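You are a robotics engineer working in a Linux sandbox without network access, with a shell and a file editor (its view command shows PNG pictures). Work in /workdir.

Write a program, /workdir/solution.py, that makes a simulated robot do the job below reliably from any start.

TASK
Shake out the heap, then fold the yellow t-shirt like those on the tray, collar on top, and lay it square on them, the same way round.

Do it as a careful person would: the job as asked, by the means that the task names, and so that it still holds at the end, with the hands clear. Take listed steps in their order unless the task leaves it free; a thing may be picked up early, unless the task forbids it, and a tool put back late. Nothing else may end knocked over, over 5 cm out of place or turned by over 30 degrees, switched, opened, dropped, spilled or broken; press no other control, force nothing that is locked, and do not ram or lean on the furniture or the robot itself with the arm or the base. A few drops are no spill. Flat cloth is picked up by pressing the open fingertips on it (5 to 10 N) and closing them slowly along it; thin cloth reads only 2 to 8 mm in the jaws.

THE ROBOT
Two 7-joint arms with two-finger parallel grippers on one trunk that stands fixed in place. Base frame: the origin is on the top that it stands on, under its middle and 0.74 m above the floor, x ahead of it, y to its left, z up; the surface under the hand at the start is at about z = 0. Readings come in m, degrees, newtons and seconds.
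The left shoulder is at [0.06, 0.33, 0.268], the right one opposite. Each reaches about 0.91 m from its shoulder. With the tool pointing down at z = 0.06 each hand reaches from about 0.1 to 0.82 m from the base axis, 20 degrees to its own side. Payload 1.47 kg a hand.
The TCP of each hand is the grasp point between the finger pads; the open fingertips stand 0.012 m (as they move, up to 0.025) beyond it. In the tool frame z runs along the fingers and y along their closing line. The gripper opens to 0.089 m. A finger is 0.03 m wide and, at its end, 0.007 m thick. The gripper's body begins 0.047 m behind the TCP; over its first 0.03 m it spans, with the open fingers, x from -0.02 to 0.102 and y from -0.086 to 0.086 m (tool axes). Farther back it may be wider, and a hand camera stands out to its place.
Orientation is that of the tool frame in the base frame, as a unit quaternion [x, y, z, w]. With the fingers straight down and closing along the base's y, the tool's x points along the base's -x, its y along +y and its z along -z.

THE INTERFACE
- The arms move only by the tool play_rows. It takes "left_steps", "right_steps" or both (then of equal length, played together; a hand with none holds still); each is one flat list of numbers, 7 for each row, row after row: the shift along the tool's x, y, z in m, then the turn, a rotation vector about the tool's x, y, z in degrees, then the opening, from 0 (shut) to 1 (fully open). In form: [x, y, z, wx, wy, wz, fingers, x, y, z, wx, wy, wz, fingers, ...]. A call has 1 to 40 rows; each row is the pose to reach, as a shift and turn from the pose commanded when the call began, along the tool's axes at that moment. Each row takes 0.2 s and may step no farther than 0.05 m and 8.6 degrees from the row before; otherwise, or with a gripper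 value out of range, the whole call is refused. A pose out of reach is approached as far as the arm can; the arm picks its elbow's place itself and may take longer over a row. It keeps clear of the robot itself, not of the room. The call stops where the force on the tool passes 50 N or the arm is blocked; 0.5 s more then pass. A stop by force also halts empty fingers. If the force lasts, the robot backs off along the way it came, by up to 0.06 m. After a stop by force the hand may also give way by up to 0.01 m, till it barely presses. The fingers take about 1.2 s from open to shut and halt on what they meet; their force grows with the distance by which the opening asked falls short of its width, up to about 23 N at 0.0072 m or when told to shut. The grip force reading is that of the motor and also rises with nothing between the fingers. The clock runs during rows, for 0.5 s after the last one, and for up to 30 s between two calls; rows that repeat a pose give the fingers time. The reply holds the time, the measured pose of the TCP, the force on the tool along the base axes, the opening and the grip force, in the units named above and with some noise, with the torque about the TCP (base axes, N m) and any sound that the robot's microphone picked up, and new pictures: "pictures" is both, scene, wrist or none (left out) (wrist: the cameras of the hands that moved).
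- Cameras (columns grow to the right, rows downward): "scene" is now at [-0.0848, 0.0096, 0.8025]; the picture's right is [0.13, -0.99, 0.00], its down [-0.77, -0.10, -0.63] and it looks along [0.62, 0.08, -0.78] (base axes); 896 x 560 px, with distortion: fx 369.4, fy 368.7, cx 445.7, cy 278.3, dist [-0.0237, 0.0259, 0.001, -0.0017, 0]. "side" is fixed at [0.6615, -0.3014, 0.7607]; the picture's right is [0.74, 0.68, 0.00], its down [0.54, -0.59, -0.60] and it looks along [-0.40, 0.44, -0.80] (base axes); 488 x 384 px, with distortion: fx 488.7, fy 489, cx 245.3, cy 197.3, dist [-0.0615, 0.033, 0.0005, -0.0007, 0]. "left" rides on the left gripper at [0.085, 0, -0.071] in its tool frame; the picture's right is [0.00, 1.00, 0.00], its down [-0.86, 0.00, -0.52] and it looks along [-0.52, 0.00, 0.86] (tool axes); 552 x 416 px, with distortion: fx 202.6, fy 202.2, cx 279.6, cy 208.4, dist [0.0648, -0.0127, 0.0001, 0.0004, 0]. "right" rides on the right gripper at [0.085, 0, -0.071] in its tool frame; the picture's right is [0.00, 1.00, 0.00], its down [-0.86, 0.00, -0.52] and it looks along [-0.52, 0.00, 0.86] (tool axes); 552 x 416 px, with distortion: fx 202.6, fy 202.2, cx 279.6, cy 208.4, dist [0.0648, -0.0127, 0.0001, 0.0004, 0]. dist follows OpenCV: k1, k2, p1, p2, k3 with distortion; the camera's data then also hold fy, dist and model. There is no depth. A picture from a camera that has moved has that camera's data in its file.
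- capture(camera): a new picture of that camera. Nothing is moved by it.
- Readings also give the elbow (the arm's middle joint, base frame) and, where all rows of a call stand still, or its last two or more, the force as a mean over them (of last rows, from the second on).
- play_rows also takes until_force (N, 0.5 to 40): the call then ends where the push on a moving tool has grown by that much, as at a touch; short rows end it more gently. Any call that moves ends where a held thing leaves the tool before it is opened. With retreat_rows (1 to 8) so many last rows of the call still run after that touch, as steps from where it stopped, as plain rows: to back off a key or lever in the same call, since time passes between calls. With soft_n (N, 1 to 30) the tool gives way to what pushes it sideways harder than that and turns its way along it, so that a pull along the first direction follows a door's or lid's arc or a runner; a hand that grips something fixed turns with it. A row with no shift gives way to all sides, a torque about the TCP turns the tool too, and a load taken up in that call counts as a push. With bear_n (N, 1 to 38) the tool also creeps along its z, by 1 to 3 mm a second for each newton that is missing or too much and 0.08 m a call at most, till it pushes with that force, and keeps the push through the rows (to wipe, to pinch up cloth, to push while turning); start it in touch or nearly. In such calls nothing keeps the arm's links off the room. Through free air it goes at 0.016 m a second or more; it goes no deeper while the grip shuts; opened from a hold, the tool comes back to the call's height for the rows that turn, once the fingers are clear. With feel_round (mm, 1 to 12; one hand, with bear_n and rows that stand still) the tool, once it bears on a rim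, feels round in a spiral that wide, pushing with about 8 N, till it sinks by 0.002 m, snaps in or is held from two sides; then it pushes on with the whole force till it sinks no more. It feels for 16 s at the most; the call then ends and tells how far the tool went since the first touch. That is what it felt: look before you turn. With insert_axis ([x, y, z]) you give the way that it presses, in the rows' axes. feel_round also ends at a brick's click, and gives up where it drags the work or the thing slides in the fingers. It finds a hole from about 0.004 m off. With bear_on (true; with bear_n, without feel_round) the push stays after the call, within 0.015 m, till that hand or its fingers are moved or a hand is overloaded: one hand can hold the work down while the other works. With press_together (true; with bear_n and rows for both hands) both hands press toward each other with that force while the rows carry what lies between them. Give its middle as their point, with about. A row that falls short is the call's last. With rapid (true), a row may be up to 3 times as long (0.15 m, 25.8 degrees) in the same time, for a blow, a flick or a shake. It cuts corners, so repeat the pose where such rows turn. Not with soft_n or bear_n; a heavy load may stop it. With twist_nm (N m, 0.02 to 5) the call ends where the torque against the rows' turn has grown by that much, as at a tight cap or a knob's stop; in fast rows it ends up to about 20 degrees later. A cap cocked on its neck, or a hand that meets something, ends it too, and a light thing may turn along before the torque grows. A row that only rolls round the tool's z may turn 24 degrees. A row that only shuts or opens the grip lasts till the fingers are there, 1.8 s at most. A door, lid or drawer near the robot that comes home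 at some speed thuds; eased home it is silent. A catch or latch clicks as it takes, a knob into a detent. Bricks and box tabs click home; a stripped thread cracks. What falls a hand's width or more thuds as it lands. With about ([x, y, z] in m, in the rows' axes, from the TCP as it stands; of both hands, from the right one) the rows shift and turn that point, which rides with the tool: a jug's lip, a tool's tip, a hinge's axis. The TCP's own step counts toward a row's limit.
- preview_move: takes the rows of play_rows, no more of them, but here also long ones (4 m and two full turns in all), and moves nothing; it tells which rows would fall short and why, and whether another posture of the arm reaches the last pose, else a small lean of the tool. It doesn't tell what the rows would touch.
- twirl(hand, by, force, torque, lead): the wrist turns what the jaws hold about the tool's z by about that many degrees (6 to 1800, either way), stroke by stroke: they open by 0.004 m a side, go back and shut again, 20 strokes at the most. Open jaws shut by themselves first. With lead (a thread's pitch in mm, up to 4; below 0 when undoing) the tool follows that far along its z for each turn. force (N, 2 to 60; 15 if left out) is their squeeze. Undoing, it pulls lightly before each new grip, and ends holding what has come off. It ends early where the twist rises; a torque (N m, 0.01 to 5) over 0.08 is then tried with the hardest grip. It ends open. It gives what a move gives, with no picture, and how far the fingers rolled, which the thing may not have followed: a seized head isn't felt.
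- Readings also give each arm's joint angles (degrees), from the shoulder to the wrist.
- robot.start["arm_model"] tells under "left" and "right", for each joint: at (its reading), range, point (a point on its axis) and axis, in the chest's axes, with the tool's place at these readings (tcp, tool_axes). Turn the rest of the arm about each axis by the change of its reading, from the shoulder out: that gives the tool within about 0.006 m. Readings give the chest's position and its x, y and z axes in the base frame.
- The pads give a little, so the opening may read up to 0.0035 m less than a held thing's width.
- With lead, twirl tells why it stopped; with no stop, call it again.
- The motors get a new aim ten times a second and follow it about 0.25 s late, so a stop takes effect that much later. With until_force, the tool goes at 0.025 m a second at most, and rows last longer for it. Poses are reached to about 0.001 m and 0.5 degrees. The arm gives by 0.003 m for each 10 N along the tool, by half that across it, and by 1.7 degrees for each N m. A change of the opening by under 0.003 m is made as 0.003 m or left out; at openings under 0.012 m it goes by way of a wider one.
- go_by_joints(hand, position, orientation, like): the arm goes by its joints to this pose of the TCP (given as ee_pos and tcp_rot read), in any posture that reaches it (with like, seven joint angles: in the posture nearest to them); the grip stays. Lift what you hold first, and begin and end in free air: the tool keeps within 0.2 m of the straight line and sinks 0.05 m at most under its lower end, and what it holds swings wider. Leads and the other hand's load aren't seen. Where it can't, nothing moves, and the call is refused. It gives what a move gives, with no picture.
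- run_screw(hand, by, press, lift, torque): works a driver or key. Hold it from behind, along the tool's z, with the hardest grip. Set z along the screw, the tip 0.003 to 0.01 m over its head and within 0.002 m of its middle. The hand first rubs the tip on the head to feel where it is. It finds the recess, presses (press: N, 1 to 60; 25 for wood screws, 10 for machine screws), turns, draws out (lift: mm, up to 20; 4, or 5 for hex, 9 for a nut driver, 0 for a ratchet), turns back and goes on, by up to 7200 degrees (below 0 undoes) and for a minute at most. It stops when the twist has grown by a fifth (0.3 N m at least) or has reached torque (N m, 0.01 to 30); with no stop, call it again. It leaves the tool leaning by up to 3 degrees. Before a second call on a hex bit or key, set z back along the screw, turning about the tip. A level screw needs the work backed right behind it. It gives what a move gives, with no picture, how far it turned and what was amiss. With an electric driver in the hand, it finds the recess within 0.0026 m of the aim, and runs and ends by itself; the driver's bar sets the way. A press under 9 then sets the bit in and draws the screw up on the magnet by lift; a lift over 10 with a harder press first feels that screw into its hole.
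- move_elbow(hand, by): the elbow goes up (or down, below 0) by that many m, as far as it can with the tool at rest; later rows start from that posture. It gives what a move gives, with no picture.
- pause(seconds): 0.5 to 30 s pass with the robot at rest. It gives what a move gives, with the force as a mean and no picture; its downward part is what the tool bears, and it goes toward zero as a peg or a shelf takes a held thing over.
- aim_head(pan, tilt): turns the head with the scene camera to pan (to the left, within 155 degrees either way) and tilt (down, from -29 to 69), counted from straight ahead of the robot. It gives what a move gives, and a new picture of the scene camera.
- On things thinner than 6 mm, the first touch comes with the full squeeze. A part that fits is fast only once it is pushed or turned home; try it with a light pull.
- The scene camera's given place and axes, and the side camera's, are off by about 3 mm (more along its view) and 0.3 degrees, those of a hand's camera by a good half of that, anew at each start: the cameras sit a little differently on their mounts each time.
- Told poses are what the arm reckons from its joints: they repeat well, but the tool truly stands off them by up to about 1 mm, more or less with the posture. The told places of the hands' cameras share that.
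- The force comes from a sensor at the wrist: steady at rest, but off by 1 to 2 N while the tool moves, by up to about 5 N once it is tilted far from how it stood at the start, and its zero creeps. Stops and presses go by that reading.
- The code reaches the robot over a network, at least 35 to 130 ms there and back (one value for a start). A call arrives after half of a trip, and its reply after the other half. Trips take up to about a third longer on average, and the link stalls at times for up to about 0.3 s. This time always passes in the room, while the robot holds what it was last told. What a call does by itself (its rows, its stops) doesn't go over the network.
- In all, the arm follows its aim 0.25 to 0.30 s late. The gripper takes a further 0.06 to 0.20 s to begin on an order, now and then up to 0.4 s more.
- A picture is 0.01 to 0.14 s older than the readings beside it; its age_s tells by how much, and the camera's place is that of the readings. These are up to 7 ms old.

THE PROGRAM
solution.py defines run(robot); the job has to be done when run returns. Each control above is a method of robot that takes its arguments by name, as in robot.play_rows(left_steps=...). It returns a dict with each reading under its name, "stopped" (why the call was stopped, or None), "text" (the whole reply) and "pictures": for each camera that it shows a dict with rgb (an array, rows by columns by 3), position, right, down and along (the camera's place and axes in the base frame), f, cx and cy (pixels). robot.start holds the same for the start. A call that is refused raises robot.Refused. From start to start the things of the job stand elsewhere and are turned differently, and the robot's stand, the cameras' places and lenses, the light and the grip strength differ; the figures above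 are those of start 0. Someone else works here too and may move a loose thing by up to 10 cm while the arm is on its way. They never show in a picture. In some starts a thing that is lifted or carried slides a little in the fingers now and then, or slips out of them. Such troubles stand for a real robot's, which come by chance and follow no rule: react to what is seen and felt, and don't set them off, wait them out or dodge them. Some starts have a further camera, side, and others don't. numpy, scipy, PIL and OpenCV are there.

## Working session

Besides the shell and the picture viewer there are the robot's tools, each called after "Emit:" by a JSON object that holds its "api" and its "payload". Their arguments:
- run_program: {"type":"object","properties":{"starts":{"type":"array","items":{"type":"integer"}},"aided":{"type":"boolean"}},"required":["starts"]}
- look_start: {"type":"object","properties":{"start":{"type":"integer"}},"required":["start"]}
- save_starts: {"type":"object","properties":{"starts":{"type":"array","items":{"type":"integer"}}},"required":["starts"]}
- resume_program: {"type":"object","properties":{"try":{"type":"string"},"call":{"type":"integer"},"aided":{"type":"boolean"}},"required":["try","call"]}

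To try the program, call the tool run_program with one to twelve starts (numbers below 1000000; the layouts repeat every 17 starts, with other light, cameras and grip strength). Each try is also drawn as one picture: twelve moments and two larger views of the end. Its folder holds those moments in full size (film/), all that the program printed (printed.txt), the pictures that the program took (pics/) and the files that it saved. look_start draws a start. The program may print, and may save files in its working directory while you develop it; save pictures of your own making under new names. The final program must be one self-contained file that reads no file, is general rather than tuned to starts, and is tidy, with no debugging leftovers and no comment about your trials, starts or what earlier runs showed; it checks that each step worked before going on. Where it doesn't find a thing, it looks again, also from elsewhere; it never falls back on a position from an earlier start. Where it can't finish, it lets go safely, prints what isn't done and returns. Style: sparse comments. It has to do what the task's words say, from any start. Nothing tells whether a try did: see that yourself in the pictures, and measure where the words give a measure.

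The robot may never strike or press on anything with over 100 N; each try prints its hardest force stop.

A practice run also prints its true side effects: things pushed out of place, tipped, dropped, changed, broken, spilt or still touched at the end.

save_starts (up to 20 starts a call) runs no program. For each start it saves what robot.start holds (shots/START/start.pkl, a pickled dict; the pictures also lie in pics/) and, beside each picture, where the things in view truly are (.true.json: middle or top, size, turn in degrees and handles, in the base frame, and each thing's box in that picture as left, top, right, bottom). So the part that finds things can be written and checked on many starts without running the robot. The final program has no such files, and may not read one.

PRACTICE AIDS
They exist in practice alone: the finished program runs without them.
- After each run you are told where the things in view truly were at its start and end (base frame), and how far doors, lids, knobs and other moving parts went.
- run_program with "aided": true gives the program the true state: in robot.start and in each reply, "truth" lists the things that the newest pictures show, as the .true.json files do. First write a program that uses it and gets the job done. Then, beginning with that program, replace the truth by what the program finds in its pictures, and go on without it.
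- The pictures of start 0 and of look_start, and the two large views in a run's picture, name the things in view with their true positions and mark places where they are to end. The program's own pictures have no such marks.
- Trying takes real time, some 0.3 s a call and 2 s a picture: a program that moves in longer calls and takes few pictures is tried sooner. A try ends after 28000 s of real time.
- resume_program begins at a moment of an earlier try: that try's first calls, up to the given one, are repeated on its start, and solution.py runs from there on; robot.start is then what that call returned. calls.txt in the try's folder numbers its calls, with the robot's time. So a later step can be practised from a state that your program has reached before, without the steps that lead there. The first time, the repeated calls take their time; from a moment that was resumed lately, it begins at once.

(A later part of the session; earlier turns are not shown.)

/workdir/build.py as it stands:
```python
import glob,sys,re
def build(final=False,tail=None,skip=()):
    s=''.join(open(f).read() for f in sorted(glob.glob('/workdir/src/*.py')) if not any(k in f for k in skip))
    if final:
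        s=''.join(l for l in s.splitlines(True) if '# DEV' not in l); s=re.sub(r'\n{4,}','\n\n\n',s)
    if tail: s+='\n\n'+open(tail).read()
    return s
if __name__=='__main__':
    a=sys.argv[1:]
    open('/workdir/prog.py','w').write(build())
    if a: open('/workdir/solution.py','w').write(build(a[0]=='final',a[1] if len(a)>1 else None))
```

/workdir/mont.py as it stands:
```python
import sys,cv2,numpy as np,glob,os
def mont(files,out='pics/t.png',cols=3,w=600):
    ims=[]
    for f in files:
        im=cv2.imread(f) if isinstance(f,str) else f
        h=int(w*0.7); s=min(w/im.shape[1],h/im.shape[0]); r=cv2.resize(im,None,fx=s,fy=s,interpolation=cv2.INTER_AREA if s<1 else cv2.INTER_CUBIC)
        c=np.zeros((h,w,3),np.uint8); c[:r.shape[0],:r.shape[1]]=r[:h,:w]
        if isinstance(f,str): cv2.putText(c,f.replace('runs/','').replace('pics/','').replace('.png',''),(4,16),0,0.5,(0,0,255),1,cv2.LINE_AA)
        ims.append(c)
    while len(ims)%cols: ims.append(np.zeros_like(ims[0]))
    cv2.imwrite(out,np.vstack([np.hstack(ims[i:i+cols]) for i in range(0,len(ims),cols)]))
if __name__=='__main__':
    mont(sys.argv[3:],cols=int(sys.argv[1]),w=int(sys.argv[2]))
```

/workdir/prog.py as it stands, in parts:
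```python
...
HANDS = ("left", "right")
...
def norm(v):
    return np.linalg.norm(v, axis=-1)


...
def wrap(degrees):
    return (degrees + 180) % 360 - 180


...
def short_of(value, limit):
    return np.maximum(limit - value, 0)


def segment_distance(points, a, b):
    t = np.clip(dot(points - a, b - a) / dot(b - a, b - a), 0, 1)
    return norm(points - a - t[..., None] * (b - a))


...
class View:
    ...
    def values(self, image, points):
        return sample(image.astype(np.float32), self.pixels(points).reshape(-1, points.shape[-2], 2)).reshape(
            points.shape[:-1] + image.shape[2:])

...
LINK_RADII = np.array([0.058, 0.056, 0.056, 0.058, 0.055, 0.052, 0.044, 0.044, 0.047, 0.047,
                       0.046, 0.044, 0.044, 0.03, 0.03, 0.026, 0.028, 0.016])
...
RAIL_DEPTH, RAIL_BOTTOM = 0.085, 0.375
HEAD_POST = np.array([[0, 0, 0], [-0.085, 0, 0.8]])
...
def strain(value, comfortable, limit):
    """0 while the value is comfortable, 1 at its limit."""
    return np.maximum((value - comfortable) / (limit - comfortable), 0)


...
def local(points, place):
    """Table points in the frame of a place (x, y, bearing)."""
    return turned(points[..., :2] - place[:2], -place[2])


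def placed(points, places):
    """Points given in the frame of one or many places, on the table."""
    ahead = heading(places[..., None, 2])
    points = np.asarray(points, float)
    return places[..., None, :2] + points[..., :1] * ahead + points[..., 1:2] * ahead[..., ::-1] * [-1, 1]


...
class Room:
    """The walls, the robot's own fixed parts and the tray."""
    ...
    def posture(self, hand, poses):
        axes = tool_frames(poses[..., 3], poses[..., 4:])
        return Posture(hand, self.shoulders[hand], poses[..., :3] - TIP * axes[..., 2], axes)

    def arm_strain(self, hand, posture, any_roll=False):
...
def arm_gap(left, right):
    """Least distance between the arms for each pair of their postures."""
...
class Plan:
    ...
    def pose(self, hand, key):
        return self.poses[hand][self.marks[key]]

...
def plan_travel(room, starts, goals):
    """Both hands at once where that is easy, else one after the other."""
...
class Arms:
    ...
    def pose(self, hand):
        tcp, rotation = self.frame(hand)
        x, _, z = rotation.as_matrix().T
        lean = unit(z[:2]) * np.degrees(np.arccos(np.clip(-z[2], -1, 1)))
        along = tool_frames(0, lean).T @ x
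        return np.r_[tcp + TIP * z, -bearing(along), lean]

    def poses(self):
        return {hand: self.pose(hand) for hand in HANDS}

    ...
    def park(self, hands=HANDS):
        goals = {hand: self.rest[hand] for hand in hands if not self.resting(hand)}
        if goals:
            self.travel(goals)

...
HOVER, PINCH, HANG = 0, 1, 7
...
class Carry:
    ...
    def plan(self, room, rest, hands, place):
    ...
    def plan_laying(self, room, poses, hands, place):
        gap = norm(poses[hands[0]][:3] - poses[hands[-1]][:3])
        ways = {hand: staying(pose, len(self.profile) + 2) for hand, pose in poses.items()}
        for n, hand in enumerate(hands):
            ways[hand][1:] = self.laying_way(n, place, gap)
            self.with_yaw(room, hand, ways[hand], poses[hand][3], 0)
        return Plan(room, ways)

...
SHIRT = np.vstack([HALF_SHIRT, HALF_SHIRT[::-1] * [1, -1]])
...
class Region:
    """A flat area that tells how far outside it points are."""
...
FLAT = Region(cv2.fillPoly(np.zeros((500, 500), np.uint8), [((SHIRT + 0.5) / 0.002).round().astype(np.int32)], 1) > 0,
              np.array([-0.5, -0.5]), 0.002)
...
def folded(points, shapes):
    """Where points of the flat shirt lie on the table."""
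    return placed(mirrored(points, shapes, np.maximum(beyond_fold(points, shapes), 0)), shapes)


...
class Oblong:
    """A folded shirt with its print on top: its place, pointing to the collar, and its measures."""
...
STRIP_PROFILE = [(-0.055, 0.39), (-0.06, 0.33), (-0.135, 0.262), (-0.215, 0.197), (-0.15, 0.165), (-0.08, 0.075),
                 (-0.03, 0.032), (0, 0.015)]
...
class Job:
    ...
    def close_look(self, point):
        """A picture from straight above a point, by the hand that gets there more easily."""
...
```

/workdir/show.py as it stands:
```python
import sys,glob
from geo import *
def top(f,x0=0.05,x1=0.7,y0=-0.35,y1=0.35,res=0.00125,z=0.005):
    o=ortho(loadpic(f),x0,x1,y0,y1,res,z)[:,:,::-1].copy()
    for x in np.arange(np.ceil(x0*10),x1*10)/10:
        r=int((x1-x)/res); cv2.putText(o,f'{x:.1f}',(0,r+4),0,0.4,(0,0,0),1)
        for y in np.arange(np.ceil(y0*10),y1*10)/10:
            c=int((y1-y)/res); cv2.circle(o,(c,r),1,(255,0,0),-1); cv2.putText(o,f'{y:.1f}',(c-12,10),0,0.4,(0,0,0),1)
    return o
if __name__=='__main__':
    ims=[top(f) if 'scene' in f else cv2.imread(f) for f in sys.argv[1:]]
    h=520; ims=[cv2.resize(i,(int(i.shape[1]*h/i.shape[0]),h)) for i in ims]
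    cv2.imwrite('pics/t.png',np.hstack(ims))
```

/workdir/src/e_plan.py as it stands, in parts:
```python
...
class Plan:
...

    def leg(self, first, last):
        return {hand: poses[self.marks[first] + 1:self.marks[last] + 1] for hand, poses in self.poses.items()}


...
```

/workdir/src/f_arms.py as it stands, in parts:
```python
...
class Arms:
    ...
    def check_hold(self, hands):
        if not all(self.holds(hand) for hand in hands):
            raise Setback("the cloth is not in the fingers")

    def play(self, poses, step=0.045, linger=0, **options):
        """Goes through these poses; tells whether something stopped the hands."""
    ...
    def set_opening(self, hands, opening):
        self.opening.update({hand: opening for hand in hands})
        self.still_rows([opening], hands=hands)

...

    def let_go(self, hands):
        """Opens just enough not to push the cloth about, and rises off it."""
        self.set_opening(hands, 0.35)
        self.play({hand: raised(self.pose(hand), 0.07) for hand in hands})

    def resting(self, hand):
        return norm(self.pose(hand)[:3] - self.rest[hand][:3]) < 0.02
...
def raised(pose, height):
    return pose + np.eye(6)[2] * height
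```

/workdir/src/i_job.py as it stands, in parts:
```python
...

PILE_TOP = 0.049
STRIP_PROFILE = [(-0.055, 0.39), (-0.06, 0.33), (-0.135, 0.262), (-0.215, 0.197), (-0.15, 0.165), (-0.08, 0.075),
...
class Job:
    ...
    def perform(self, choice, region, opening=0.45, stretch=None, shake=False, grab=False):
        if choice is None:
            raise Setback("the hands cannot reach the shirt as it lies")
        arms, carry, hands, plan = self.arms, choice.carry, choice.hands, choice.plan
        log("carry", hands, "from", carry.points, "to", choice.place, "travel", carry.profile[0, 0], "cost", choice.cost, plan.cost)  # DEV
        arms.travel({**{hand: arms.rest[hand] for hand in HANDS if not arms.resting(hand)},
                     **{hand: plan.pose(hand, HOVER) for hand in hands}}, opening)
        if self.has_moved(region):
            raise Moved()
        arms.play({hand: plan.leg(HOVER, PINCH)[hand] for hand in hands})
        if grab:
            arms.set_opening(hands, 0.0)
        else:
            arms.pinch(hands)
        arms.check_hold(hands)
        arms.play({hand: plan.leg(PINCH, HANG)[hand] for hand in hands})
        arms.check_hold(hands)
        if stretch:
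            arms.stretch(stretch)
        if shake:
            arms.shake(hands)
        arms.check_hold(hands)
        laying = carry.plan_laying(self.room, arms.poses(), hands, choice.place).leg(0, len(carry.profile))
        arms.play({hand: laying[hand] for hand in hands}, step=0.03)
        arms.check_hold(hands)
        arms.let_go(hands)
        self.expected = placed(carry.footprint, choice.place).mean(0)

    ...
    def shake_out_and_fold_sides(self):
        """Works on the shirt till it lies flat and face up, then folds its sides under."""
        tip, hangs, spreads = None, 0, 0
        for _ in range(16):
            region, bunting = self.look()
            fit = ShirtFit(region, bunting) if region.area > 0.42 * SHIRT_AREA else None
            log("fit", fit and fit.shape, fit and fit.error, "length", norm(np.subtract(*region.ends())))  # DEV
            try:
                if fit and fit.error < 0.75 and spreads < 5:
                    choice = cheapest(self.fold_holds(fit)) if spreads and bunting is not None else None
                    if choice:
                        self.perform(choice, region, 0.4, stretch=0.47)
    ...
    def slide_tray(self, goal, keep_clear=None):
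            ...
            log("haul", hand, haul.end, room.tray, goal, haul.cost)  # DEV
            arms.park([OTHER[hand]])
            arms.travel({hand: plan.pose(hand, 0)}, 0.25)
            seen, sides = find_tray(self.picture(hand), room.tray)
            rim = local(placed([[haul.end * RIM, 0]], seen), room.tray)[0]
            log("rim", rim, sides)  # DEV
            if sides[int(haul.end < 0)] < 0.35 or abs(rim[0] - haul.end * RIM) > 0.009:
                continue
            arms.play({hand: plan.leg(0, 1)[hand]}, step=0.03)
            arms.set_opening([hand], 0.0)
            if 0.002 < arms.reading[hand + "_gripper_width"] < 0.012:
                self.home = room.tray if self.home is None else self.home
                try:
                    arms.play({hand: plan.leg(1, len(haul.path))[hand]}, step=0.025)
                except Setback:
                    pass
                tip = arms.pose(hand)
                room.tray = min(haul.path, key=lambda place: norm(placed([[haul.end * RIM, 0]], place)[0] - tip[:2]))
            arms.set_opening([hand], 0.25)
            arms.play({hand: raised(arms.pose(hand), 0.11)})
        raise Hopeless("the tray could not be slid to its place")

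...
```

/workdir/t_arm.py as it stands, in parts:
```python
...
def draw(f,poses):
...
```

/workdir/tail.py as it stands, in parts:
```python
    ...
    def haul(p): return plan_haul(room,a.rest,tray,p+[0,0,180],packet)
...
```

```bash
cd /workdir; cat > t_mock.py <<'EOF'
import sys,pickle,json,time,glob,numpy as np,cv2
import prog
from prog import *
VERB=len(sys.argv)>2
def lg(*a):
    if VERB and a[0]!='   ' and a[0]!='  travel': print(*[np.round(x,3).tolist() if isinstance(x,(np.ndarray,float)) else x for x in a])
    if a[0]=='  travel' and a[1]>=100: print('   BAD TRAVEL',a[1])
    if a[0] in('setback','NOT DONE'): print('   ',*a)
prog.log=lg
class Mock:
    class Refused(Exception): pass
    def __init__(s,n):
        s.start=pickle.load(open(f'shots/{n}/start.pkl','rb')); s.r=dict(s.start); s.r['stopped']=None; s.r['text']=''; s.room=None
    def sync(s,h):
        s.r[h+'_joint angles']=s.job.room.posture(h,s.job.arms.__class__.pose(type('A',(),{'frame':lambda self,h:(np.array(s.r[h+'_ee_pos']),Rotation.from_quat(s.r[h+'_tcp_rot']))})(),h)).joints.tolist()
    def play_rows(s,**k):
        s.r=dict(s.r)
        for h in HANDS:
            if h+'_steps' in k:
                rows=np.reshape(k[h+'_steps'],(-1,7)); assert len(rows)<=40
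                f=3 if k.get('rapid') else 1
                d=np.diff(np.vstack([np.zeros(7),rows]),axis=0)
                R=Rotation.from_rotvec(np.vstack([[0,0,0],rows[:,3:6]]),degrees=True)
                ang=np.degrees((R[:-1].inv()*R[1:]).magnitude())
                if norm(d[:,:3]).max()>0.05*f or ang.max()>8.6*f: print('   REFUSE',norm(d[:,:3]).max(),ang.max())
                r=Rotation.from_quat(s.r[h+'_tcp_rot'])
                s.r[h+'_ee_pos']=np.array(s.r[h+'_ee_pos'])+r.apply(rows[-1,:3]); s.r[h+'_tcp_rot']=(r*R[-1]).as_quat()
                s.r[h+'_gripper_width']=max(rows[-1,6]*0.089,0.005); s.sync(h); n=len(rows)
        s.r['t']+=0.2*n+0.6
        return s.r
    def go_by_joints(s,hand,position,orientation,like):
        s.r=dict(s.r); s.r[hand+'_ee_pos']=position; s.r[hand+'_tcp_rot']=orientation; s.sync(hand); s.r['t']+=3; return s.r
    def aim_head(s,**k): return s.start
def region(polys):
    m=np.zeros((700,700),np.uint8); o=np.array([-0.4,-0.9]); c=0.0025
    for p in polys: cv2.fillPoly(m,[((p-o)/c).round().astype(np.int32)],1)
    return Region(m>0,o,c)
def rect(a,b,w): return np.array([[a,-w],[b,-w],[b,w],[a,w]])
class MJob(Job):
    def __init__(s,robot,n):
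        Job.__init__(s,robot); robot.job=s; s.rng=np.random.default_rng(n)
        T=[t for f in glob.glob(f'shots/*/pics/*.true.json') if int(f.split('/')[1])%17==n%17 for t in json.load(open(f))['things']]
        h=[t for t in T if t['name'].startswith('yellow')][0]; p=[t for t in T if t['name'].startswith('folded')]
        s.tr=np.r_[np.mean([t['centre'][:2] for t in p],0),wrap(np.mean([t['yaw'] for t in p])+90)]
        if n%17 not in(1,4,5,8,16) and not 0<s.tr[2]<90: s.tr[2]=wrap(s.tr[2]+180)
        s.seen=(region([placed(rect(-0.07,0.07,0.09),np.r_[h['centre'][:2],s.room.facing])]),None); s.room.tray=s.tr; s.stage=[]
    def look_at_tray(s,guess,height=0):
        s.close_look(s.room.tray); s.pile=Oblong(region([placed(rect(-0.12,0.12,0.105),s.room.tray)]),s.room.tray+0.); return True
    def picture(s,c): return None
    def has_moved(s,r): return False
    def look(s): s.arms.park(); return s.seen
    def look_at_folded(s,place,height): s.close_look(place); return Oblong(*s.seen)
    def perform(s,ch,reg,*a,**k):
        Job.perform(s,ch,reg,*a,**k); c,p=ch.carry,ch.place; L=-c.profile[0,0]
        s.stage.append(f"{''.join(h[0] for h in ch.hands)}:{L:.2f}/{ch.cost:.1f}")
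        if len(ch.hands)==1: s.seen=(region([placed(rect(-L,0.015,0.05),p)]),None)
        elif c.gap==0.52:
            pl=np.r_[placed([[-0.15,0]],p)[0],p[2]+90+s.rng.choice([0,180])]
            sh=np.r_[placed([[0.14,0]],pl)[0],pl[2],s.rng.choice([90,-90])+s.rng.uniform(-30,30),0.1]
            pts=folded(FLAT.points[::3],sh); m=np.zeros((700,700),np.uint8); q=((pts-[-0.4,-0.9])/0.0025).round().astype(int); m[q[:,1],q[:,0]]=1
            s.seen=(Region(cv2.morphologyEx(m,cv2.MORPH_CLOSE,np.ones((5,5)))>0,np.array([-0.4,-0.9]),0.0025),None)
        elif c.gap==0.41:
            side=c.sides[0]; pl=np.r_[placed([[-0.157,side*0.16]],p)[0],p[2]+90*side]
            pol=placed(SHIRT,pl); loc=local(pol,p); loc[:,0]=np.maximum(loc[:,0],-L-0.03)
            s.seen=(region([placed(loc,p)]),pl if s.rng.random()<0.7 else None)
        elif len(c.profile)==len(STRIP_PROFILE):
            side=c.sides[0]; pl=np.r_[placed([[-0.08,0]],p)[0],p[2]+90*side]
            s.seen=(region([placed(rect(-0.242,0.242,0.105),pl)]),np.r_[placed([[0.14,0]],pl)[0],pl[2]])
        else:
            pl=p+[0,0,180]; s.seen=(region([placed(rect(-0.122,0.122,0.107),pl)]),np.r_[placed([[0.02,0]],pl)[0],pl[2]])
prog.find_tray=lambda pic,g:(g,np.ones(4))
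for n in eval(sys.argv[1]):
    t=time.time(); r=Mock(n); j=MJob(r,n)
    for step in (j.work,j.put_tray_back,j.arms.park):
        try: step()
        except (Hopeless,Setback) as e: print('   NOT DONE',e)
    print(n,'tray',j.tr.round(2),' '.join(j.stage),'sim',round(r.r['t']),'cpu',round(time.time()-t),flush=True)
EOF
timeout 500 python3 t_mock.py [0] v
```

```text
walls [(np.float32(0.30487913), np.float64(45.25), np.float64(0.5300000000000002))]
spots [[0.483, -0.503], [0.544, 0.02], [0.483, -0.503], [0.544, 0.02]]
fit None None length 0.22699118
carry ('right',) from [[0.555, 0.0]] to [0.687, -0.174, -14.75] travel -0.5 cost 1.065 0.516
fit None None length 0.52652156
carry ('right',) from [[0.204, -0.085]] to [0.39, -0.133, 60.25] travel -0.6 cost 0.508 2.379
fit None None length 0.62470496
carry ('left', 'right') from [[0.423, -0.148], [0.065, -0.627]] to [0.502, 0.037, 30.25] travel -0.36 cost 1.986 6.357
   BAD TRAVEL 204.4
fit [0.441, -0.159, 300.061, 256.338, 0.098] 0.016 length 0.5377848
carry ('right',) from [[0.414, -0.267]] to [0.39, -0.133, 60.25] travel -0.6 cost 0.396 0.22
fit None None length 0.62470496
carry ('left', 'right') from [[0.423, -0.148], [0.065, -0.627]] to [0.502, 0.037, 30.25] travel -0.36 cost 1.986 6.357
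   BAD TRAVEL 204.4
fit [0.3, 0.083, 120.546, 60.418, 0.098] 0.02 length 0.53764534
carry ('right',) from [[0.35, -0.314]] to [0.39, -0.133, 60.25] travel -0.6 cost 0.434 0.473
fit None None length 0.62470496
carry ('left', 'right') from [[0.423, -0.148], [0.065, -0.627]] to [0.502, 0.037, 30.25] travel -0.36 cost 1.986 6.357
   BAD TRAVEL 204.4
fit [0.303, 0.085, 119.964, 295.132, 0.098] 0.019 length 0.53769183
carry ('left', 'right') from [[0.166, 0.054], [0.348, -0.309]] to [0.489, -0.26, -44.75] travel -0.42 cost 2.234 5.548
fit [0.491, -0.034, 45.317, 42.056, 0.237] 0.021 length 0.53903854
fold grips 1 (array([[ 0.45843567,  0.08126618],
       [ 0.16872477, -0.21566998]]), np.float64(0.11201864365412276))
fold grips -1 (array([[ 0.60263769, -0.06337017],
       [ 0.31292679, -0.35830634]]), np.float64(0.03485677740707681))
carry ('left', 'right') from [[0.603, -0.063], [0.313, -0.358]] to [0.432, -0.034, 15.25] travel -0.055 cost 1.684 4.676
   BAD TRAVEL 1813.9
   BAD TRAVEL 201.9
carry ('left', 'right') from [[0.437, -0.036], [0.275, -0.08]] to [0.333, -0.02, -59.75] travel -0.144 cost 2.138 7.26
haul right 1 [0.489, -0.511, 47.0] [0.475, -0.33, 45.25] 0.001
rim [0.147, 0.0] [1.0, 1.0, 1.0, 1.0]
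carry ('right', 'left') from [[0.462, -0.07], [0.314, -0.157]] to [0.476, -0.331, 225.466] travel -0.144 cost 1.991 4.0
haul right 1 [0.475, -0.33, 45.25] [0.489, -0.511, 47.0] 0.001
rim [0.148, 0.0] [1.0, 1.0, 1.0, 1.0]
0 tray [ 0.49 -0.51 47.  ] r:0.50/1.1 r:0.60/0.5 lr:0.36/2.0 r:0.60/0.4 lr:0.36/2.0 r:0.60/0.4 lr:0.36/2.0 lr:0.42/2.2 lr:0.06/1.7 lr:0.14/2.1 rl:0.14/2.0 sim 361 cpu 33
```

```bash
cd /workdir; cat >> t_mock.py <<'EOF'
EOF
python3 - <<'EOF'
s=open('/workdir/t_mock.py').read()
s=s.replace("prog.find_tray=lambda","""_pt=prog.plan_travel
def pt(room,starts,goals):
    p=_pt(room,starts,goals)
    if not p.feasible:
        import os; pickle.dump((room.facing,room.depth,room.right_end,starts,goals),open(f'/tmp/bad_{len(glob.glob("/tmp/bad_*"))}.pkl','wb'))
    return p
prog.plan_travel=pt
prog.find_tray=lambda""")
open('/workdir/t_mock.py','w').write(s)
EOF
rm -f /tmp/bad_*; (timeout 550 python3 t_mock.py "[0,2,3,6,7,9,10,11]" > /tmp/m1.txt 2>&1 &) ; timeout 550 python3 t_mock.py "[1,4,5,8,16,12,13,14,15]" > /tmp/m2.txt 2>&1; sleep 5; cat /tmp/m1.txt /tmp/m2.txt | uniq -c | cut -c1-250
```

```text
      1    BAD TRAVEL 204.2
      1    BAD TRAVEL 404.1
      1    BAD TRAVEL 201.7
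      1    BAD TRAVEL 1614.7
      1    BAD TRAVEL 202.2
      1 1 tray [ 0.14 -0.54  2.  ] r:0.50/0.9 l:0.60/0.3 rl:0.36/0.3 lr:0.42/0.6 lr:0.06/0.3 lr:0.14/3.0 lr:0.14/1.0 sim 248 cpu 12
      1 
numpy/_core/fromnumeric.py:3860: RuntimeWarning: Mean of empty slice.
      1   return _methods._mean(a, axis=axis, dtype=dtype,
      1 
numpy/_core/_methods.py:144: RuntimeWarning: invalid value encountered in scalar divide
      1   ret = ret.dtype.type(ret / rcount)
      1 /workdir/prog.py:413: RuntimeWarning: invalid value encountered in cast
      1   marks = np.r_[0, np.cumsum(np.maximum(np.ceil(counts), 1))].astype(int)
      1 Traceback (most recent call last):
      1   File "/workdir/t_mock.py", line 82, in <module>
      1     try: step()
      1          ~~~~^^
      1   File "/workdir/prog.py", line 1375, in work
      1     self.survey()
      1     ~~~~~~~~~~~^^
      1   File "/workdir/prog.py", line 1097, in survey
      1     if not any(self.look_at_tray(spot) for spot in rightmost[:1] + around + rightmost[1:]):
      1            ~~~^^^^^^^^^^^^^^^^^^^^^^^^^^^^^^^^^^^^^^^^^^^^^^^^^^^^^^^^^^^^^^^^^^^^^^^^^^^^
      1   File "/workdir/prog.py", line 1097, in <genexpr>
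      1     if not any(self.look_at_tray(spot) for spot in rightmost[:1] + around + rightmost[1:]):
      1                ~~~~~~~~~~~~~~~~~^^^^^^
      1   File "/workdir/t_mock.py", line 48, in look_at_tray
      1     s.close_look(s.room.tray); s.pile=Oblong(region([placed(rect(-0.12,0.12,0.105),s.room.tray)]),s.room.tray+0.); return True
      1     ~~~~~~~~~~~~^^^^^^^^^^^^^
      1   File "/workdir/prog.py", line 1063, in close_look
      1     plans = [Plan(self.room, {hand: way - np.r_[back * heading(azimuth), 0, 0, 0, 0, 0, 0],
      1              ~~~~^^^^^^^^^^^^^^^^^^^^^^^^^^^^^^^^^^^^^^^^^^^^^^^^^^^^^^^^^^^^^^^^^^^^^^^^^^
      1                               OTHER[hand]: staying(self.arms.rest[OTHER[hand]], 2)}, {hand: [0, 40, -40, 80, -80]})
      1                               ^^^^^^^^^^^^^^^^^^^^^^^^^^^^^^^^^^^^^^^^^^^^^^^^^^^^^^^^^^^^^^^^^^^^^^^^^^^^^^^^^^^^^
      1   File "/workdir/prog.py", line 483, in __init__
      1     cost, poses = best_leans(left, right)
      1                   ~~~~~~~~~~^^^^^^^^^^^^^
      1   File "/workdir/prog.py", line 465, in best_leans
      1     picks = [np.unravel_index(total.argmin(), total.shape)]
      1                               ^^^^^^^^^^^^
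      1 AttributeError: 'int' object has no attribute 'argmin'
```

```bash
cd /workdir; sed -i "s|        s.tr=np.r_\[np.mean|        p=p or [{'centre':[0.0,-0.6],'yaw':-90}]\n        s.tr=np.r_[np.mean|" t_mock.py; timeout 550 python3 t_mock.py "[4,5,8,16,12,13,14,15]" > /tmp/m2.txt 2>&1; sleep 5; cat /tmp/m1.txt /tmp/m2.txt | grep -v BAD| uniq -c | cut -c1-250; ls /tmp/bad_* | wc -l
```

```text
      1 0 tray [ 0.49 -0.51 47.  ] r:0.50/1.1 r:0.60/0.5 lr:0.36/2.0 r:0.60/0.4 lr:0.36/2.0 r:0.60/0.4 lr:0.36/2.0 lr:0.42/2.2 lr:0.06/1.7 lr:0.14/2.1 rl:0.14/2.0 sim 361 cpu 33
      1 2 tray [ 0.36 -0.42 31.71] r:0.50/1.0 r:0.60/0.6 rl:0.36/3.0 r:0.60/0.5 rl:0.36/3.0 rl:0.35/6.9 rl:0.06/4.6 lr:0.14/2.6 lr:0.14/1.3 sim 309 cpu 26
      1    NOT DONE the shirt could not be shaken out flat
      1 3 tray [ 0.38 -0.43 37.5 ] r:0.50/1.1 r:0.60/0.5 rl:0.36/2.5 rl:0.28/2.3 r:0.60/0.3 rl:0.36/2.5 r:0.60/0.3 rl:0.36/2.5 r:0.60/0.6 rl:0.36/2.5 r:0.60/0.6 rl:0.36/2.5 r:0.60/0.5 rl:0.36/2.5 r:0.60/0.3 rl:0.36/2.5 sim 459 cpu 65
      1    NOT DONE the shirt could not be shaken out flat
      1 6 tray [ 0.35 -0.41 33.5 ] r:0.50/1.0 r:0.60/0.6 rl:0.30/3.6 r:0.60/1.0 rl:0.30/3.6 r:0.60/0.4 rl:0.30/3.6 r:0.60/1.0 rl:0.30/3.6 r:0.60/1.0 rl:0.30/3.6 r:0.60/0.6 rl:0.30/3.6 r:0.60/0.4 rl:0.30/3.6 r:0.60/0.4 sim 448 cpu 72
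      1 
numpy/_core/fromnumeric.py:3860: RuntimeWarning: Mean of empty slice.
      1   return _methods._mean(a, axis=axis, dtype=dtype,
      1 
numpy/_core/_methods.py:144: RuntimeWarning: invalid value encountered in scalar divide
      1   ret = ret.dtype.type(ret / rcount)
      1 Traceback (most recent call last):
      1   File "/workdir/t_mock.py", line 80, in <module>
      1     for n in eval(sys.argv[1]):
      1     
      1   File "/workdir/t_mock.py", line 45, in __init__
      1     s.tr=np.r_[np.mean([t['centre'][:2] for t in p],0),wrap(np.mean([t['yaw'] for t in p])+90)]
      1                                          ^^^^^^^
      1 IndexError: index 2 is out of bounds for axis 0 with size 2
     13     setback the hands cannot reach the shirt as it lies
      1    NOT DONE the shirt could not be shaken out flat
      1 4 tray [ 0.  -0.6  0. ] r:0.50/1.0 r:0.60/0.3 lr:0.36/0.6 sim 112 cpu 110
      7     setback the hands cannot reach the shirt as it lies
      1    NOT DONE the shirt could not be shaken out flat
      1 5 tray [  0.1   -0.61 -22.  ] l:0.50/1.0 r:0.60/0.4 rl:0.36/1.1 r:0.60/0.5 lr:0.36/1.0 r:0.60/0.2 lr:0.36/1.0 r:0.60/0.5 lr:0.36/1.0 sim 303 cpu 78
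      9     setback the hands cannot reach the shirt as it lies
      1    NOT DONE the shirt could not be shaken out flat
      1 8 tray [ 0.  -0.6  0. ] l:0.50/1.1 r:0.60/0.5 rl:0.36/2.7 r:0.60/0.5 rl:0.36/2.5 r:0.60/0.3 rl:0.36/2.5 sim 251 cpu 81
     13     setback the hands cannot reach the shirt as it lies
      1    NOT DONE the shirt could not be shaken out flat
      1 16 tray [ 0.  -0.6  0. ] r:0.50/1.0 r:0.60/0.2 rl:0.36/2.8 sim 115 cpu 74
      1 12 tray [   0.    -0.6 -180. ] r:0.50/1.0 r:0.60/0.5 rl:0.36/0.9 lr:0.42/0.8 lr:0.06/0.4 lr:0.14/2.0 lr:0.14/1.6 sim 261 cpu 12
      1 13 tray [ 0.39 -0.52 46.  ] r:0.50/1.0 r:0.60/0.5 rl:0.36/0.8 r:0.60/0.5 rl:0.36/0.8 lr:0.35/1.7 lr:0.06/0.5 lr:0.14/1.9 lr:0.14/0.8 sim 283 cpu 21
      1 14 tray [ 0.43 -0.53 60.  ] r:0.50/1.0 r:0.60/0.5 rl:0.36/1.6 lr:0.35/1.9 lr:0.35/1.9 lr:0.35/1.9 lr:0.06/0.5 lr:0.14/2.6 rl:0.14/2.5 sim 281 cpu 18
      1 15 tray [ 0.41 -0.47 66.5 ] r:0.50/1.1 r:0.60/0.5 rl:0.36/1.9 r:0.60/0.3 rl:0.36/1.9 r:0.60/0.4 rl:0.36/1.9 lr:0.35/2.1 lr:0.35/2.0 lr:0.06/0.6 lr:0.14/1.8 lr:0.14/0.9 sim 378 cpu 33
31
```

```bash
cd /workdir; cat > t_bad.py <<'EOF'
import pickle,glob,numpy as np,sys
from prog import *
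import prog
sh={'left':np.array([0.06,0.33,0.268]),'right':np.array([0.06,-0.33,0.268])}
def why(room,hand,pose):
    p=room.posture(hand,pose); L,j=p.links,p.joints
    tw=room.depth-L[...,:2]@room.normal
    g={'wall':tw,'rail':np.hypot(np.maximum(tw-RAIL_DEPTH,0),short_of(L[...,2],RAIL_BOTTOM)),'rend':room.right_end-L[...,:2]@room.rightward,'post':segment_distance(L,*HEAD_POST)-0.05,'foot':norm(L-[0.045,0,0.09])-0.045}
    d={k:strain((v-LINK_RADII).min(),0.04,0.012) for k,v in g.items()}
    d.update(spare=strain(p.spare,0.04,0.012),rad=strain(p.radius,0.12,0.05),j0=strain(abs(j[0]),140,165),j1=strain(j[1],-80,-105),j3=strain(j[3],158,173),j4=strain(abs(j[4]),70,120),j5=strain(j[5],28,12),j6=strain(abs(j[6]),120,150))
    k=max(d,key=d.get); tot=room.arm_strain(hand,p)
    return (k if d[k]>=tot-1e-6 else 'own',round(float(tot),2))
def explain(room,plan):
    out=[]
    for k in range(len(plan.poses['left'])):
        for h in HANDS:
            w=why(room,h,plan.poses[h][k])
            if w[1]>1: out.append((k,h[0],*w))
        g=arm_gap(*[room.posture(h,plan.poses[h][k:k+1]).links for h in HANDS])[0,0]
        if g<0.008: out.append((k,'arms',round(float(g),3)))
    return len(plan.poses['left']),out
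if __name__=='__main__':
  seen=set()
  for f in sorted(glob.glob('/tmp/bad_*')):
    fa,d,re,st,go=pickle.load(open(f,'rb')); room=Room(sh,fa,d); room.right_end=re
    p=plan_travel(room,st,go)
    if round(p.cost) in seen or p.feasible: continue
    seen.add(round(p.cost))
    print(round(fa),round(p.cost),{h[0]:(st[h].round(2).tolist(),go[h].round(2).tolist()) for h in go},explain(room,p)[0],explain(room,p)[1][:4])
EOF
python3 t_bad.py | cut -c1-420
```

```text
0 204 {'r': ([0.63, -0.31, 0.08, 84.71, 0.0, 0.0], [0.27, -0.37, 0.28, -10.0, 0.0, 0.0])} 8 [(0, 'r', 'rail', 1.93)]
0 404 {'l': ([0.6, 0.26, 0.08, 55.92, 0.0, 0.0], [0.27, 0.37, 0.28, 10.0, 0.0, 0.0]), 'r': ([0.61, -0.32, 0.08, 55.35, 0.0, 0.0], [0.27, -0.37, 0.28, -10.0, 0.0, 0.0])} 8 [(0, 'l', 'rail', 1.31), (0, 'r', 'rail', 1.31)]
45 202 {'l': ([0.37, 0.19, 0.08, -74.75, -0.0, 0.0], [0.35, -0.05, 0.27, -52.58, 0.0, 0.0])} 8 [(0, 'l', 'rail', 1.24)]
0 403 {'l': ([0.53, 0.18, 0.08, -145.84, 9.93, 6.74], [0.27, 0.37, 0.28, 10.0, 0.0, 0.0]), 'r': ([0.53, -0.4, 0.08, -55.64, 9.91, 6.77], [0.27, -0.37, 0.28, -10.0, 0.0, 0.0])} 13 [(0, 'r', 'rail', 1.01)]
44 2012 {'r': ([0.38, 0.01, 0.09, 89.25, -11.73, 20.94], [0.27, -0.37, 0.28, -10.0, 0.0, 0.0])} 10 [(0, 'l', 'rail', 1.07), (1, 'l', 'rail', 1.07), (2, 'l', 'rail', 1.07), (3, 'l', 'rail', 1.07)]
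45 203 {'l': ([0.27, 0.37, 0.08, 0.18, -0.08, 24.0], [0.25, 0.24, 0.28, -25.0, 0.0, 0.0]), 'r': ([0.56, -0.13, 0.08, -0.08, 0.0, 0.0], [0.27, -0.37, 0.28, -10.0, 0.0, 0.0])} 9 [(0, 'l', 'j3', 1.08)]
0 205 {'l': ([0.51, 0.18, 0.08, -145.79, 9.92, 6.75], [0.27, 0.37, 0.28, 10.0, 0.0, 0.0]), 'r': ([0.51, -0.4, 0.08, -54.82, 19.62, 13.83], [0.27, -0.37, 0.28, -10.0, 0.0, 0.0])} 13 [(0, 'l', 'rail', 1.61)]
0 208 {'l': ([0.47, 0.18, 0.08, -123.85, 21.54, 10.58], [0.27, 0.37, 0.28, 10.0, 0.0, 0.0]), 'r': ([0.48, -0.4, 0.08, -123.64, 11.76, 2.36], [0.27, -0.37, 0.28, -10.0, 0.0, 0.0])} 12 [(0, 'r', 'rail', 1.89)]
45 1621 {'r': ([0.37, -0.05, 0.09, 75.25, -6.05, 10.37], [0.27, -0.37, 0.28, -10.0, 0.0, 0.0])} 8 [(0, 'l', 'rail', 1.62), (1, 'l', 'rail', 1.62), (2, 'l', 'rail', 1.62), (3, 'l', 'rail', 1.62)]
0 1615 {'r': ([0.48, -0.18, 0.08, 75.25, 0.0, 0.0], [0.27, -0.37, 0.28, -10.0, 0.0, 0.0])} 8 [(0, 'l', 'rail', 1.35), (1, 'l', 'rail', 1.35), (2, 'l', 'rail', 1.35), (3, 'l', 'rail', 1.35)]
45 1814 {'r': ([0.49, -0.26, 0.08, 105.25, -0.0, 0.0], [0.27, -0.37, 0.28, -10.0, 0.0, 0.0])} 9 [(0, 'l', 'rail', 1.24), (1, 'l', 'rail', 1.24), (2, 'l', 'rail', 1.24), (3, 'l', 'rail', 1.24)]
```

```bash
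cd /workdir; ls runs/005_start103/pics runs/005_start1/pics runs/009_start103/pics runs/010_start103/pics runs/011_start103/pics runs/012_start103/pics | tr '\n' ' ' | sed 's/[0-9_a-z]*\.json//g' | tr -s ' ' | cut -c1-2500
```

```text
runs/005_start1/pics: 000_left.png 000_right.png 000_scene.png 000_side.png 004_scene.png 012_scene.png 014_left.png 014_right.png 014_scene.png 016_scene.png 020_scene.png 022_left.png 022_right.png 022_scene.png 024_scene.png 030_scene.png runs/005_start103/pics: 000_left.png 000_right.png 000_scene.png 000_side.png 004_scene.png 012_scene.png 014_left.png 014_right.png 014_scene.png 016_scene.png 020_scene.png 022_left.png 022_right.png 022_scene.png 024_scene.png 030_scene.png runs/009_start103/pics: 042_scene.png 043_scene.png 045_left.png 045_right.png 045_scene.png 046_scene.png 047_side.png 048_scene.png 049_side.png 050_scene.png 053_scene.png 054_side.png runs/010_start103/pics: 043_scene.png 044_scene.png 049_scene.png 052_scene.png 053_side.png runs/011_start103/pics: 055_side.png 058_left.png 058_right.png 062_scene.png 063_side.png 065_scene.png 069_scene.png 070_side.png runs/012_start103/pics: 065_side.png 071_scene.png 072_side.png 
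```

```bash
cd /workdir; python3 - <<'EOF'
from show import *
from mont import mont
fs=[f'runs/005_start{n}/pics/030_scene.png' for n in (1,18,35,52,69,86,103,120)]+['runs/009_start103/pics/042_scene.png','runs/009_start103/pics/053_scene.png','runs/010_start103/pics/052_scene.png','runs/011_start103/pics/069_scene.png']
import os
mont([top(f,0.0,0.72,-0.5,0.5,0.0025) for f in fs if os.path.exists(f)],cols=4,w=380)
EOF
```

```text
(no output)
```

View /workdir/pics/t.png

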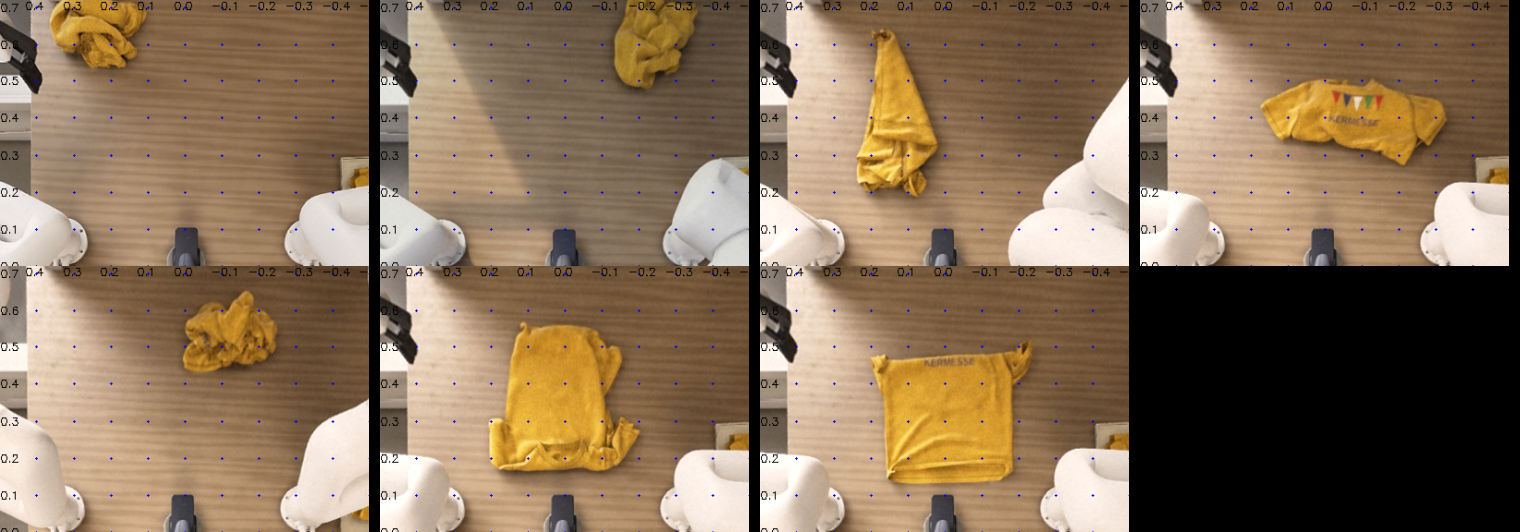

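```bash
cd /workdir; python3 - <<'EOF'
s=open('src/f_arms.py').read()
s=s.replace('''    def let_go(self, hands):
        """Opens just enough not to push the cloth about, and rises off it."""
        self.set_opening(hands, 0.35)
        self.play({hand: raised(self.pose(hand), 0.07) for hand in hands})

''','')
open('src/f_arms.py','w').write(s)
s=open('src/i_job.py').read()
s=s.replace('''        laying = carry.plan_laying(self.room, arms.poses(), hands, choice.place).leg(0, len(carry.profile))
        arms.play({hand: laying[hand] for hand in hands}, step=0.03)
        arms.check_hold(hands)
        arms.let_go(hands)
''','''        laying, down = carry.plan_laying(self.room, arms.poses(), hands, choice.place), len(carry.profile)
        arms.play(laying.leg(0, down, hands), step=0.03)
        arms.check_hold(hands)
        arms.set_opening(hands, 0.35)
        arms.play(laying.leg(down, down + 1, hands))
''')
s=s.replace("arms.play({hand: plan.leg(HOVER, PINCH)[hand] for hand in hands})","arms.play(plan.leg(HOVER, PINCH, hands))")
s=s.replace("arms.play({hand: plan.leg(PINCH, HANG)[hand] for hand in hands})","arms.play(plan.leg(PINCH, HANG, hands))")
s=s.replace("arms.play({hand: plan.leg(0, 1)[hand]}, step=0.03)","arms.play(plan.leg(0, 1, [hand]), step=0.03)")
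s=s.replace("arms.play({hand: plan.leg(1, len(haul.path))[hand]}, step=0.025)","arms.play(plan.leg(1, len(haul.path), [hand]), step=0.025)")
open('src/i_job.py','w').write(s)
s=open('src/e_plan.py').read()
s=s.replace('''    def leg(self, first, last):
        return {hand: poses[self.marks[first] + 1:self.marks[last] + 1] for hand, poses in self.poses.items()}''','''    def leg(self, first, last, hands):
        return {hand: self.poses[hand][self.marks[first] + 1:self.marks[last] + 1] for hand in hands}''')
open('src/e_plan.py','w').write(s)
s=open('t_mock.py').read()
s=s.replace("p=p or [{'centre':[0.0,-0.6],'yaw':-90}]","p=p or [{'centre':[0.0,-0.6] if n%17 in (1,4,5,8,16) else [0.42,-0.48],'yaw':-90 if n%17 in (1,4,5,8,16) else -40}]")
s=s.replace("    def perform(s,ch,reg,*a,**k):\n","""    def perform(s,ch,reg,*a,**k):
        s.draw(ch,reg)
""")
s=s.replace("    def picture(s,c)","""    def draw(s,ch,reg):
        im=np.full((330,420,3),255,np.uint8); px=lambda p:np.round(np.c_[(0.55-np.atleast_2d(p)[:,1])/0.0035,(0.85-np.atleast_2d(p)[:,0])/0.0035]).astype(np.int32)
        r=s.room; cv2.polylines(im,[px(r.depth*r.normal+np.outer([-2,2],r.rightward))],0,(0,0,0),2)
        for c in r.shoulders.values(): cv2.circle(im,px(c[:2])[0],17,(150,150,150),-1)
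        cv2.circle(im,px(np.array([0.,0]))[0],14,(50,50,50),-1)
        cv2.fillPoly(im,[px(placed(rect(-.15,.15,.1225),r.tray))],(200,200,200)); cv2.fillPoly(im,[px(reg.outline)],(0,200,240))
        if ch:
            for h,p in zip(ch.hands,ch.carry.points):
                col=(255,0,0) if h=='left' else (0,0,255); cv2.circle(im,px(p)[0],4,col,-1); cv2.polylines(im,[px(ch.plan.poses[h][:,:2])],0,col,1)
            cv2.putText(im,f'{ch.cost:.1f}',(5,20),0,0.6,(0,0,0),1)
        s.ims=getattr(s,'ims',[])+[im]
    def picture(s,c)""")
s=s.replace("    print(n,'tray'","    pickle.dump(j.ims,open(f'/tmp/ims_{n}.pkl','wb'))\n    print(n,'tray'")
s=s.replace("prog.find_tray=lambda","import os\nprog.find_tray=lambda")
open('t_mock.py','w').write(s)
EOF
sed -i 's/for _ in range(16):/for _ in range(ROUNDS):/; s/^PILE_TOP = 0.049/ROUNDS = 16\nPILE_TOP = 0.049/' src/i_job.py; sed -i 's/^VERB=/prog.ROUNDS=6\nVERB=/' t_mock.py; python3 build.py; rm -f /tmp/bad_*
(timeout 550 python3 t_mock.py "[3,6]" > /tmp/m1.txt 2>&1 &) ; timeout 550 python3 t_mock.py "[4,5,16]" > /tmp/m2.txt 2>&1; cat /tmp/m1.txt /tmp/m2.txt | uniq -c | cut -c1-250
cat > t_ims.py <<'EOF'
import pickle,sys,numpy as np,cv2
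rows=[]
for n in sys.argv[2:]:
    ims=pickle.load(open(f'/tmp/ims_{n}.pkl','rb')); a,b=eval(sys.argv[1]); ims=ims[a:b]; ims+=[ims[0]*0]*(b-a-len(ims)); rows.append(np.hstack(ims))
im=np.vstack(rows); s=min(1500/im.shape[1],1000/im.shape[0]); cv2.imwrite('pics/t.png',cv2.resize(im,None,fx=s,fy=s,interpolation=cv2.INTER_AREA))
EOF
python3 t_ims.py 0,6 3 6 4 5 16
```

```text
      1    NOT DONE the shirt could not be shaken out flat
      1 3 tray [ 0.38 -0.43 37.5 ] r:0.50/1.1 r:0.60/0.5 rl:0.36/2.5 rl:0.28/2.3 r:0.60/0.3 rl:0.36/2.5 sim 178 cpu 17
      2    BAD TRAVEL 203.5
      1    NOT DONE the shirt could not be shaken out flat
      1 6 tray [ 0.35 -0.41 33.5 ] r:0.50/1.0 r:0.60/0.6 rl:0.30/3.6 r:0.60/1.0 rl:0.30/3.6 r:0.60/0.4 sim 174 cpu 21
      3     setback the hands cannot reach the shirt as it lies
      1    NOT DONE the shirt could not be shaken out flat
      1 4 tray [ 0.  -0.6  0. ] r:0.50/1.0 r:0.60/0.3 lr:0.36/0.6 sim 105 cpu 29
      1    NOT DONE the shirt could not be shaken out flat
      1 5 tray [  0.1   -0.61 -22.  ] l:0.50/1.0 r:0.60/0.4 rl:0.36/1.1 r:0.60/0.5 lr:0.36/1.0 r:0.60/0.2 sim 204 cpu 18
      3     setback the hands cannot reach the shirt as it lies
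      1    NOT DONE the shirt could not be shaken out flat
      1 16 tray [ 0.  -0.6  0. ] r:0.50/1.0 r:0.60/0.2 rl:0.36/2.8 sim 107 cpu 20
```

View /workdir/pics/t.png

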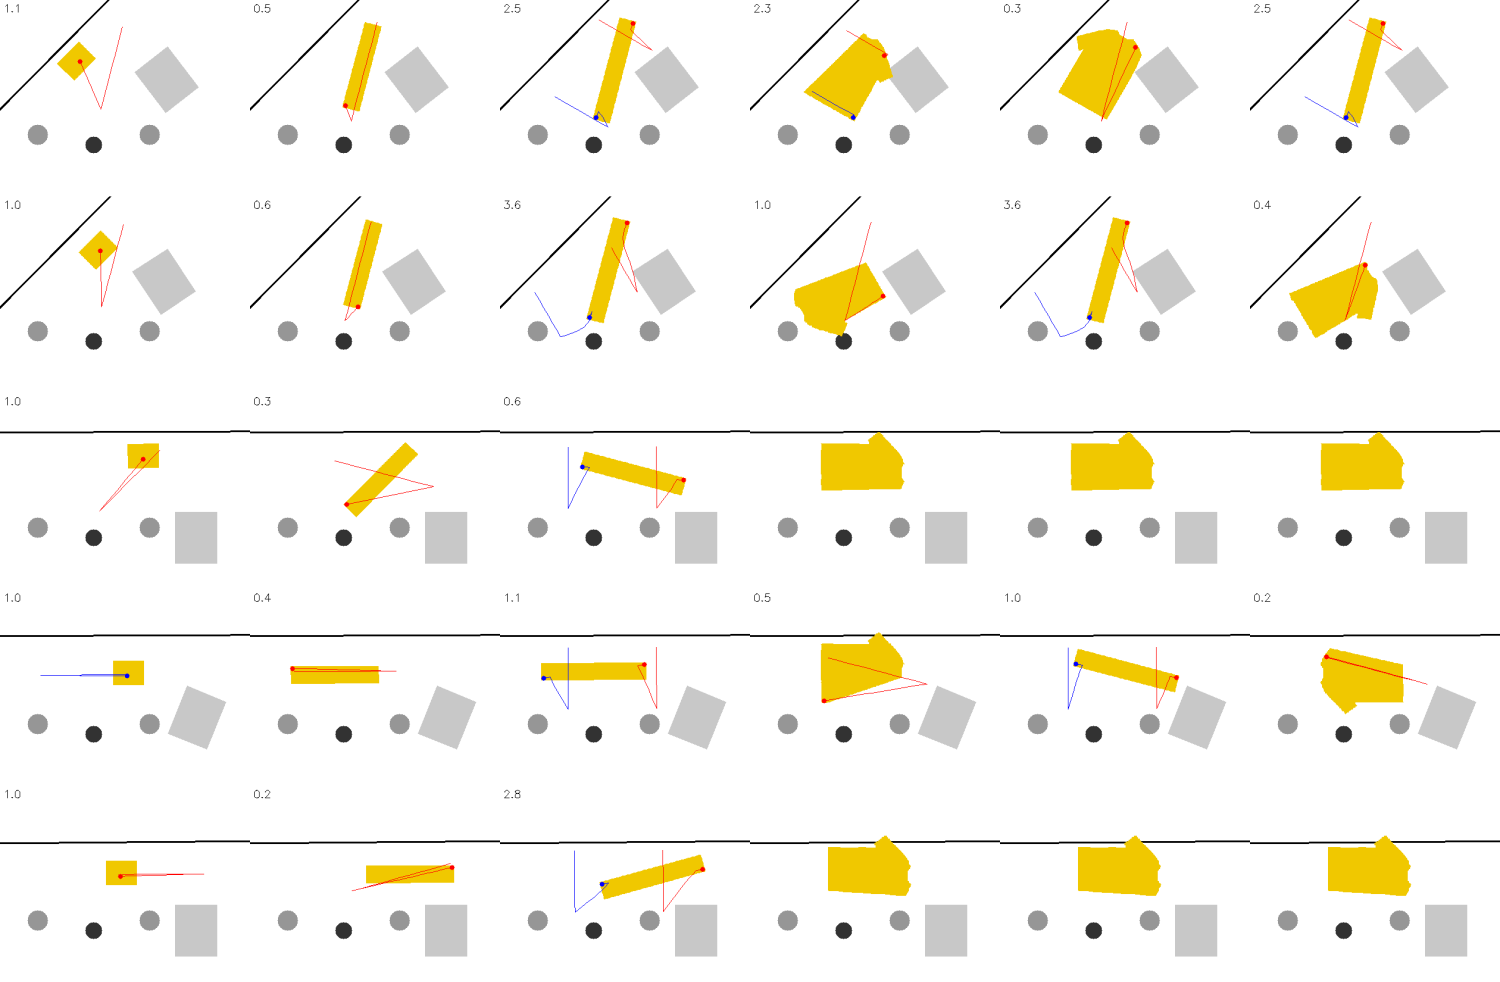

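```bash
cd /workdir; python3 - <<'EOF'
from show import *
from mont import mont
import glob
ims=[]
for n in (0,2,3,6,12,14,1,4,5,8,16,21):
    f=glob.glob(f'shots/{n}/pics/*scene.png')[0]
    o=top(f,-0.3,1.0,-1.1,0.7,0.004,0); cv2.putText(o,str(n),(30,40),0,1,(0,0,255),2); ims.append(o)
mont(ims,cols=4,w=400)
EOF
```

```text
(no output)
```

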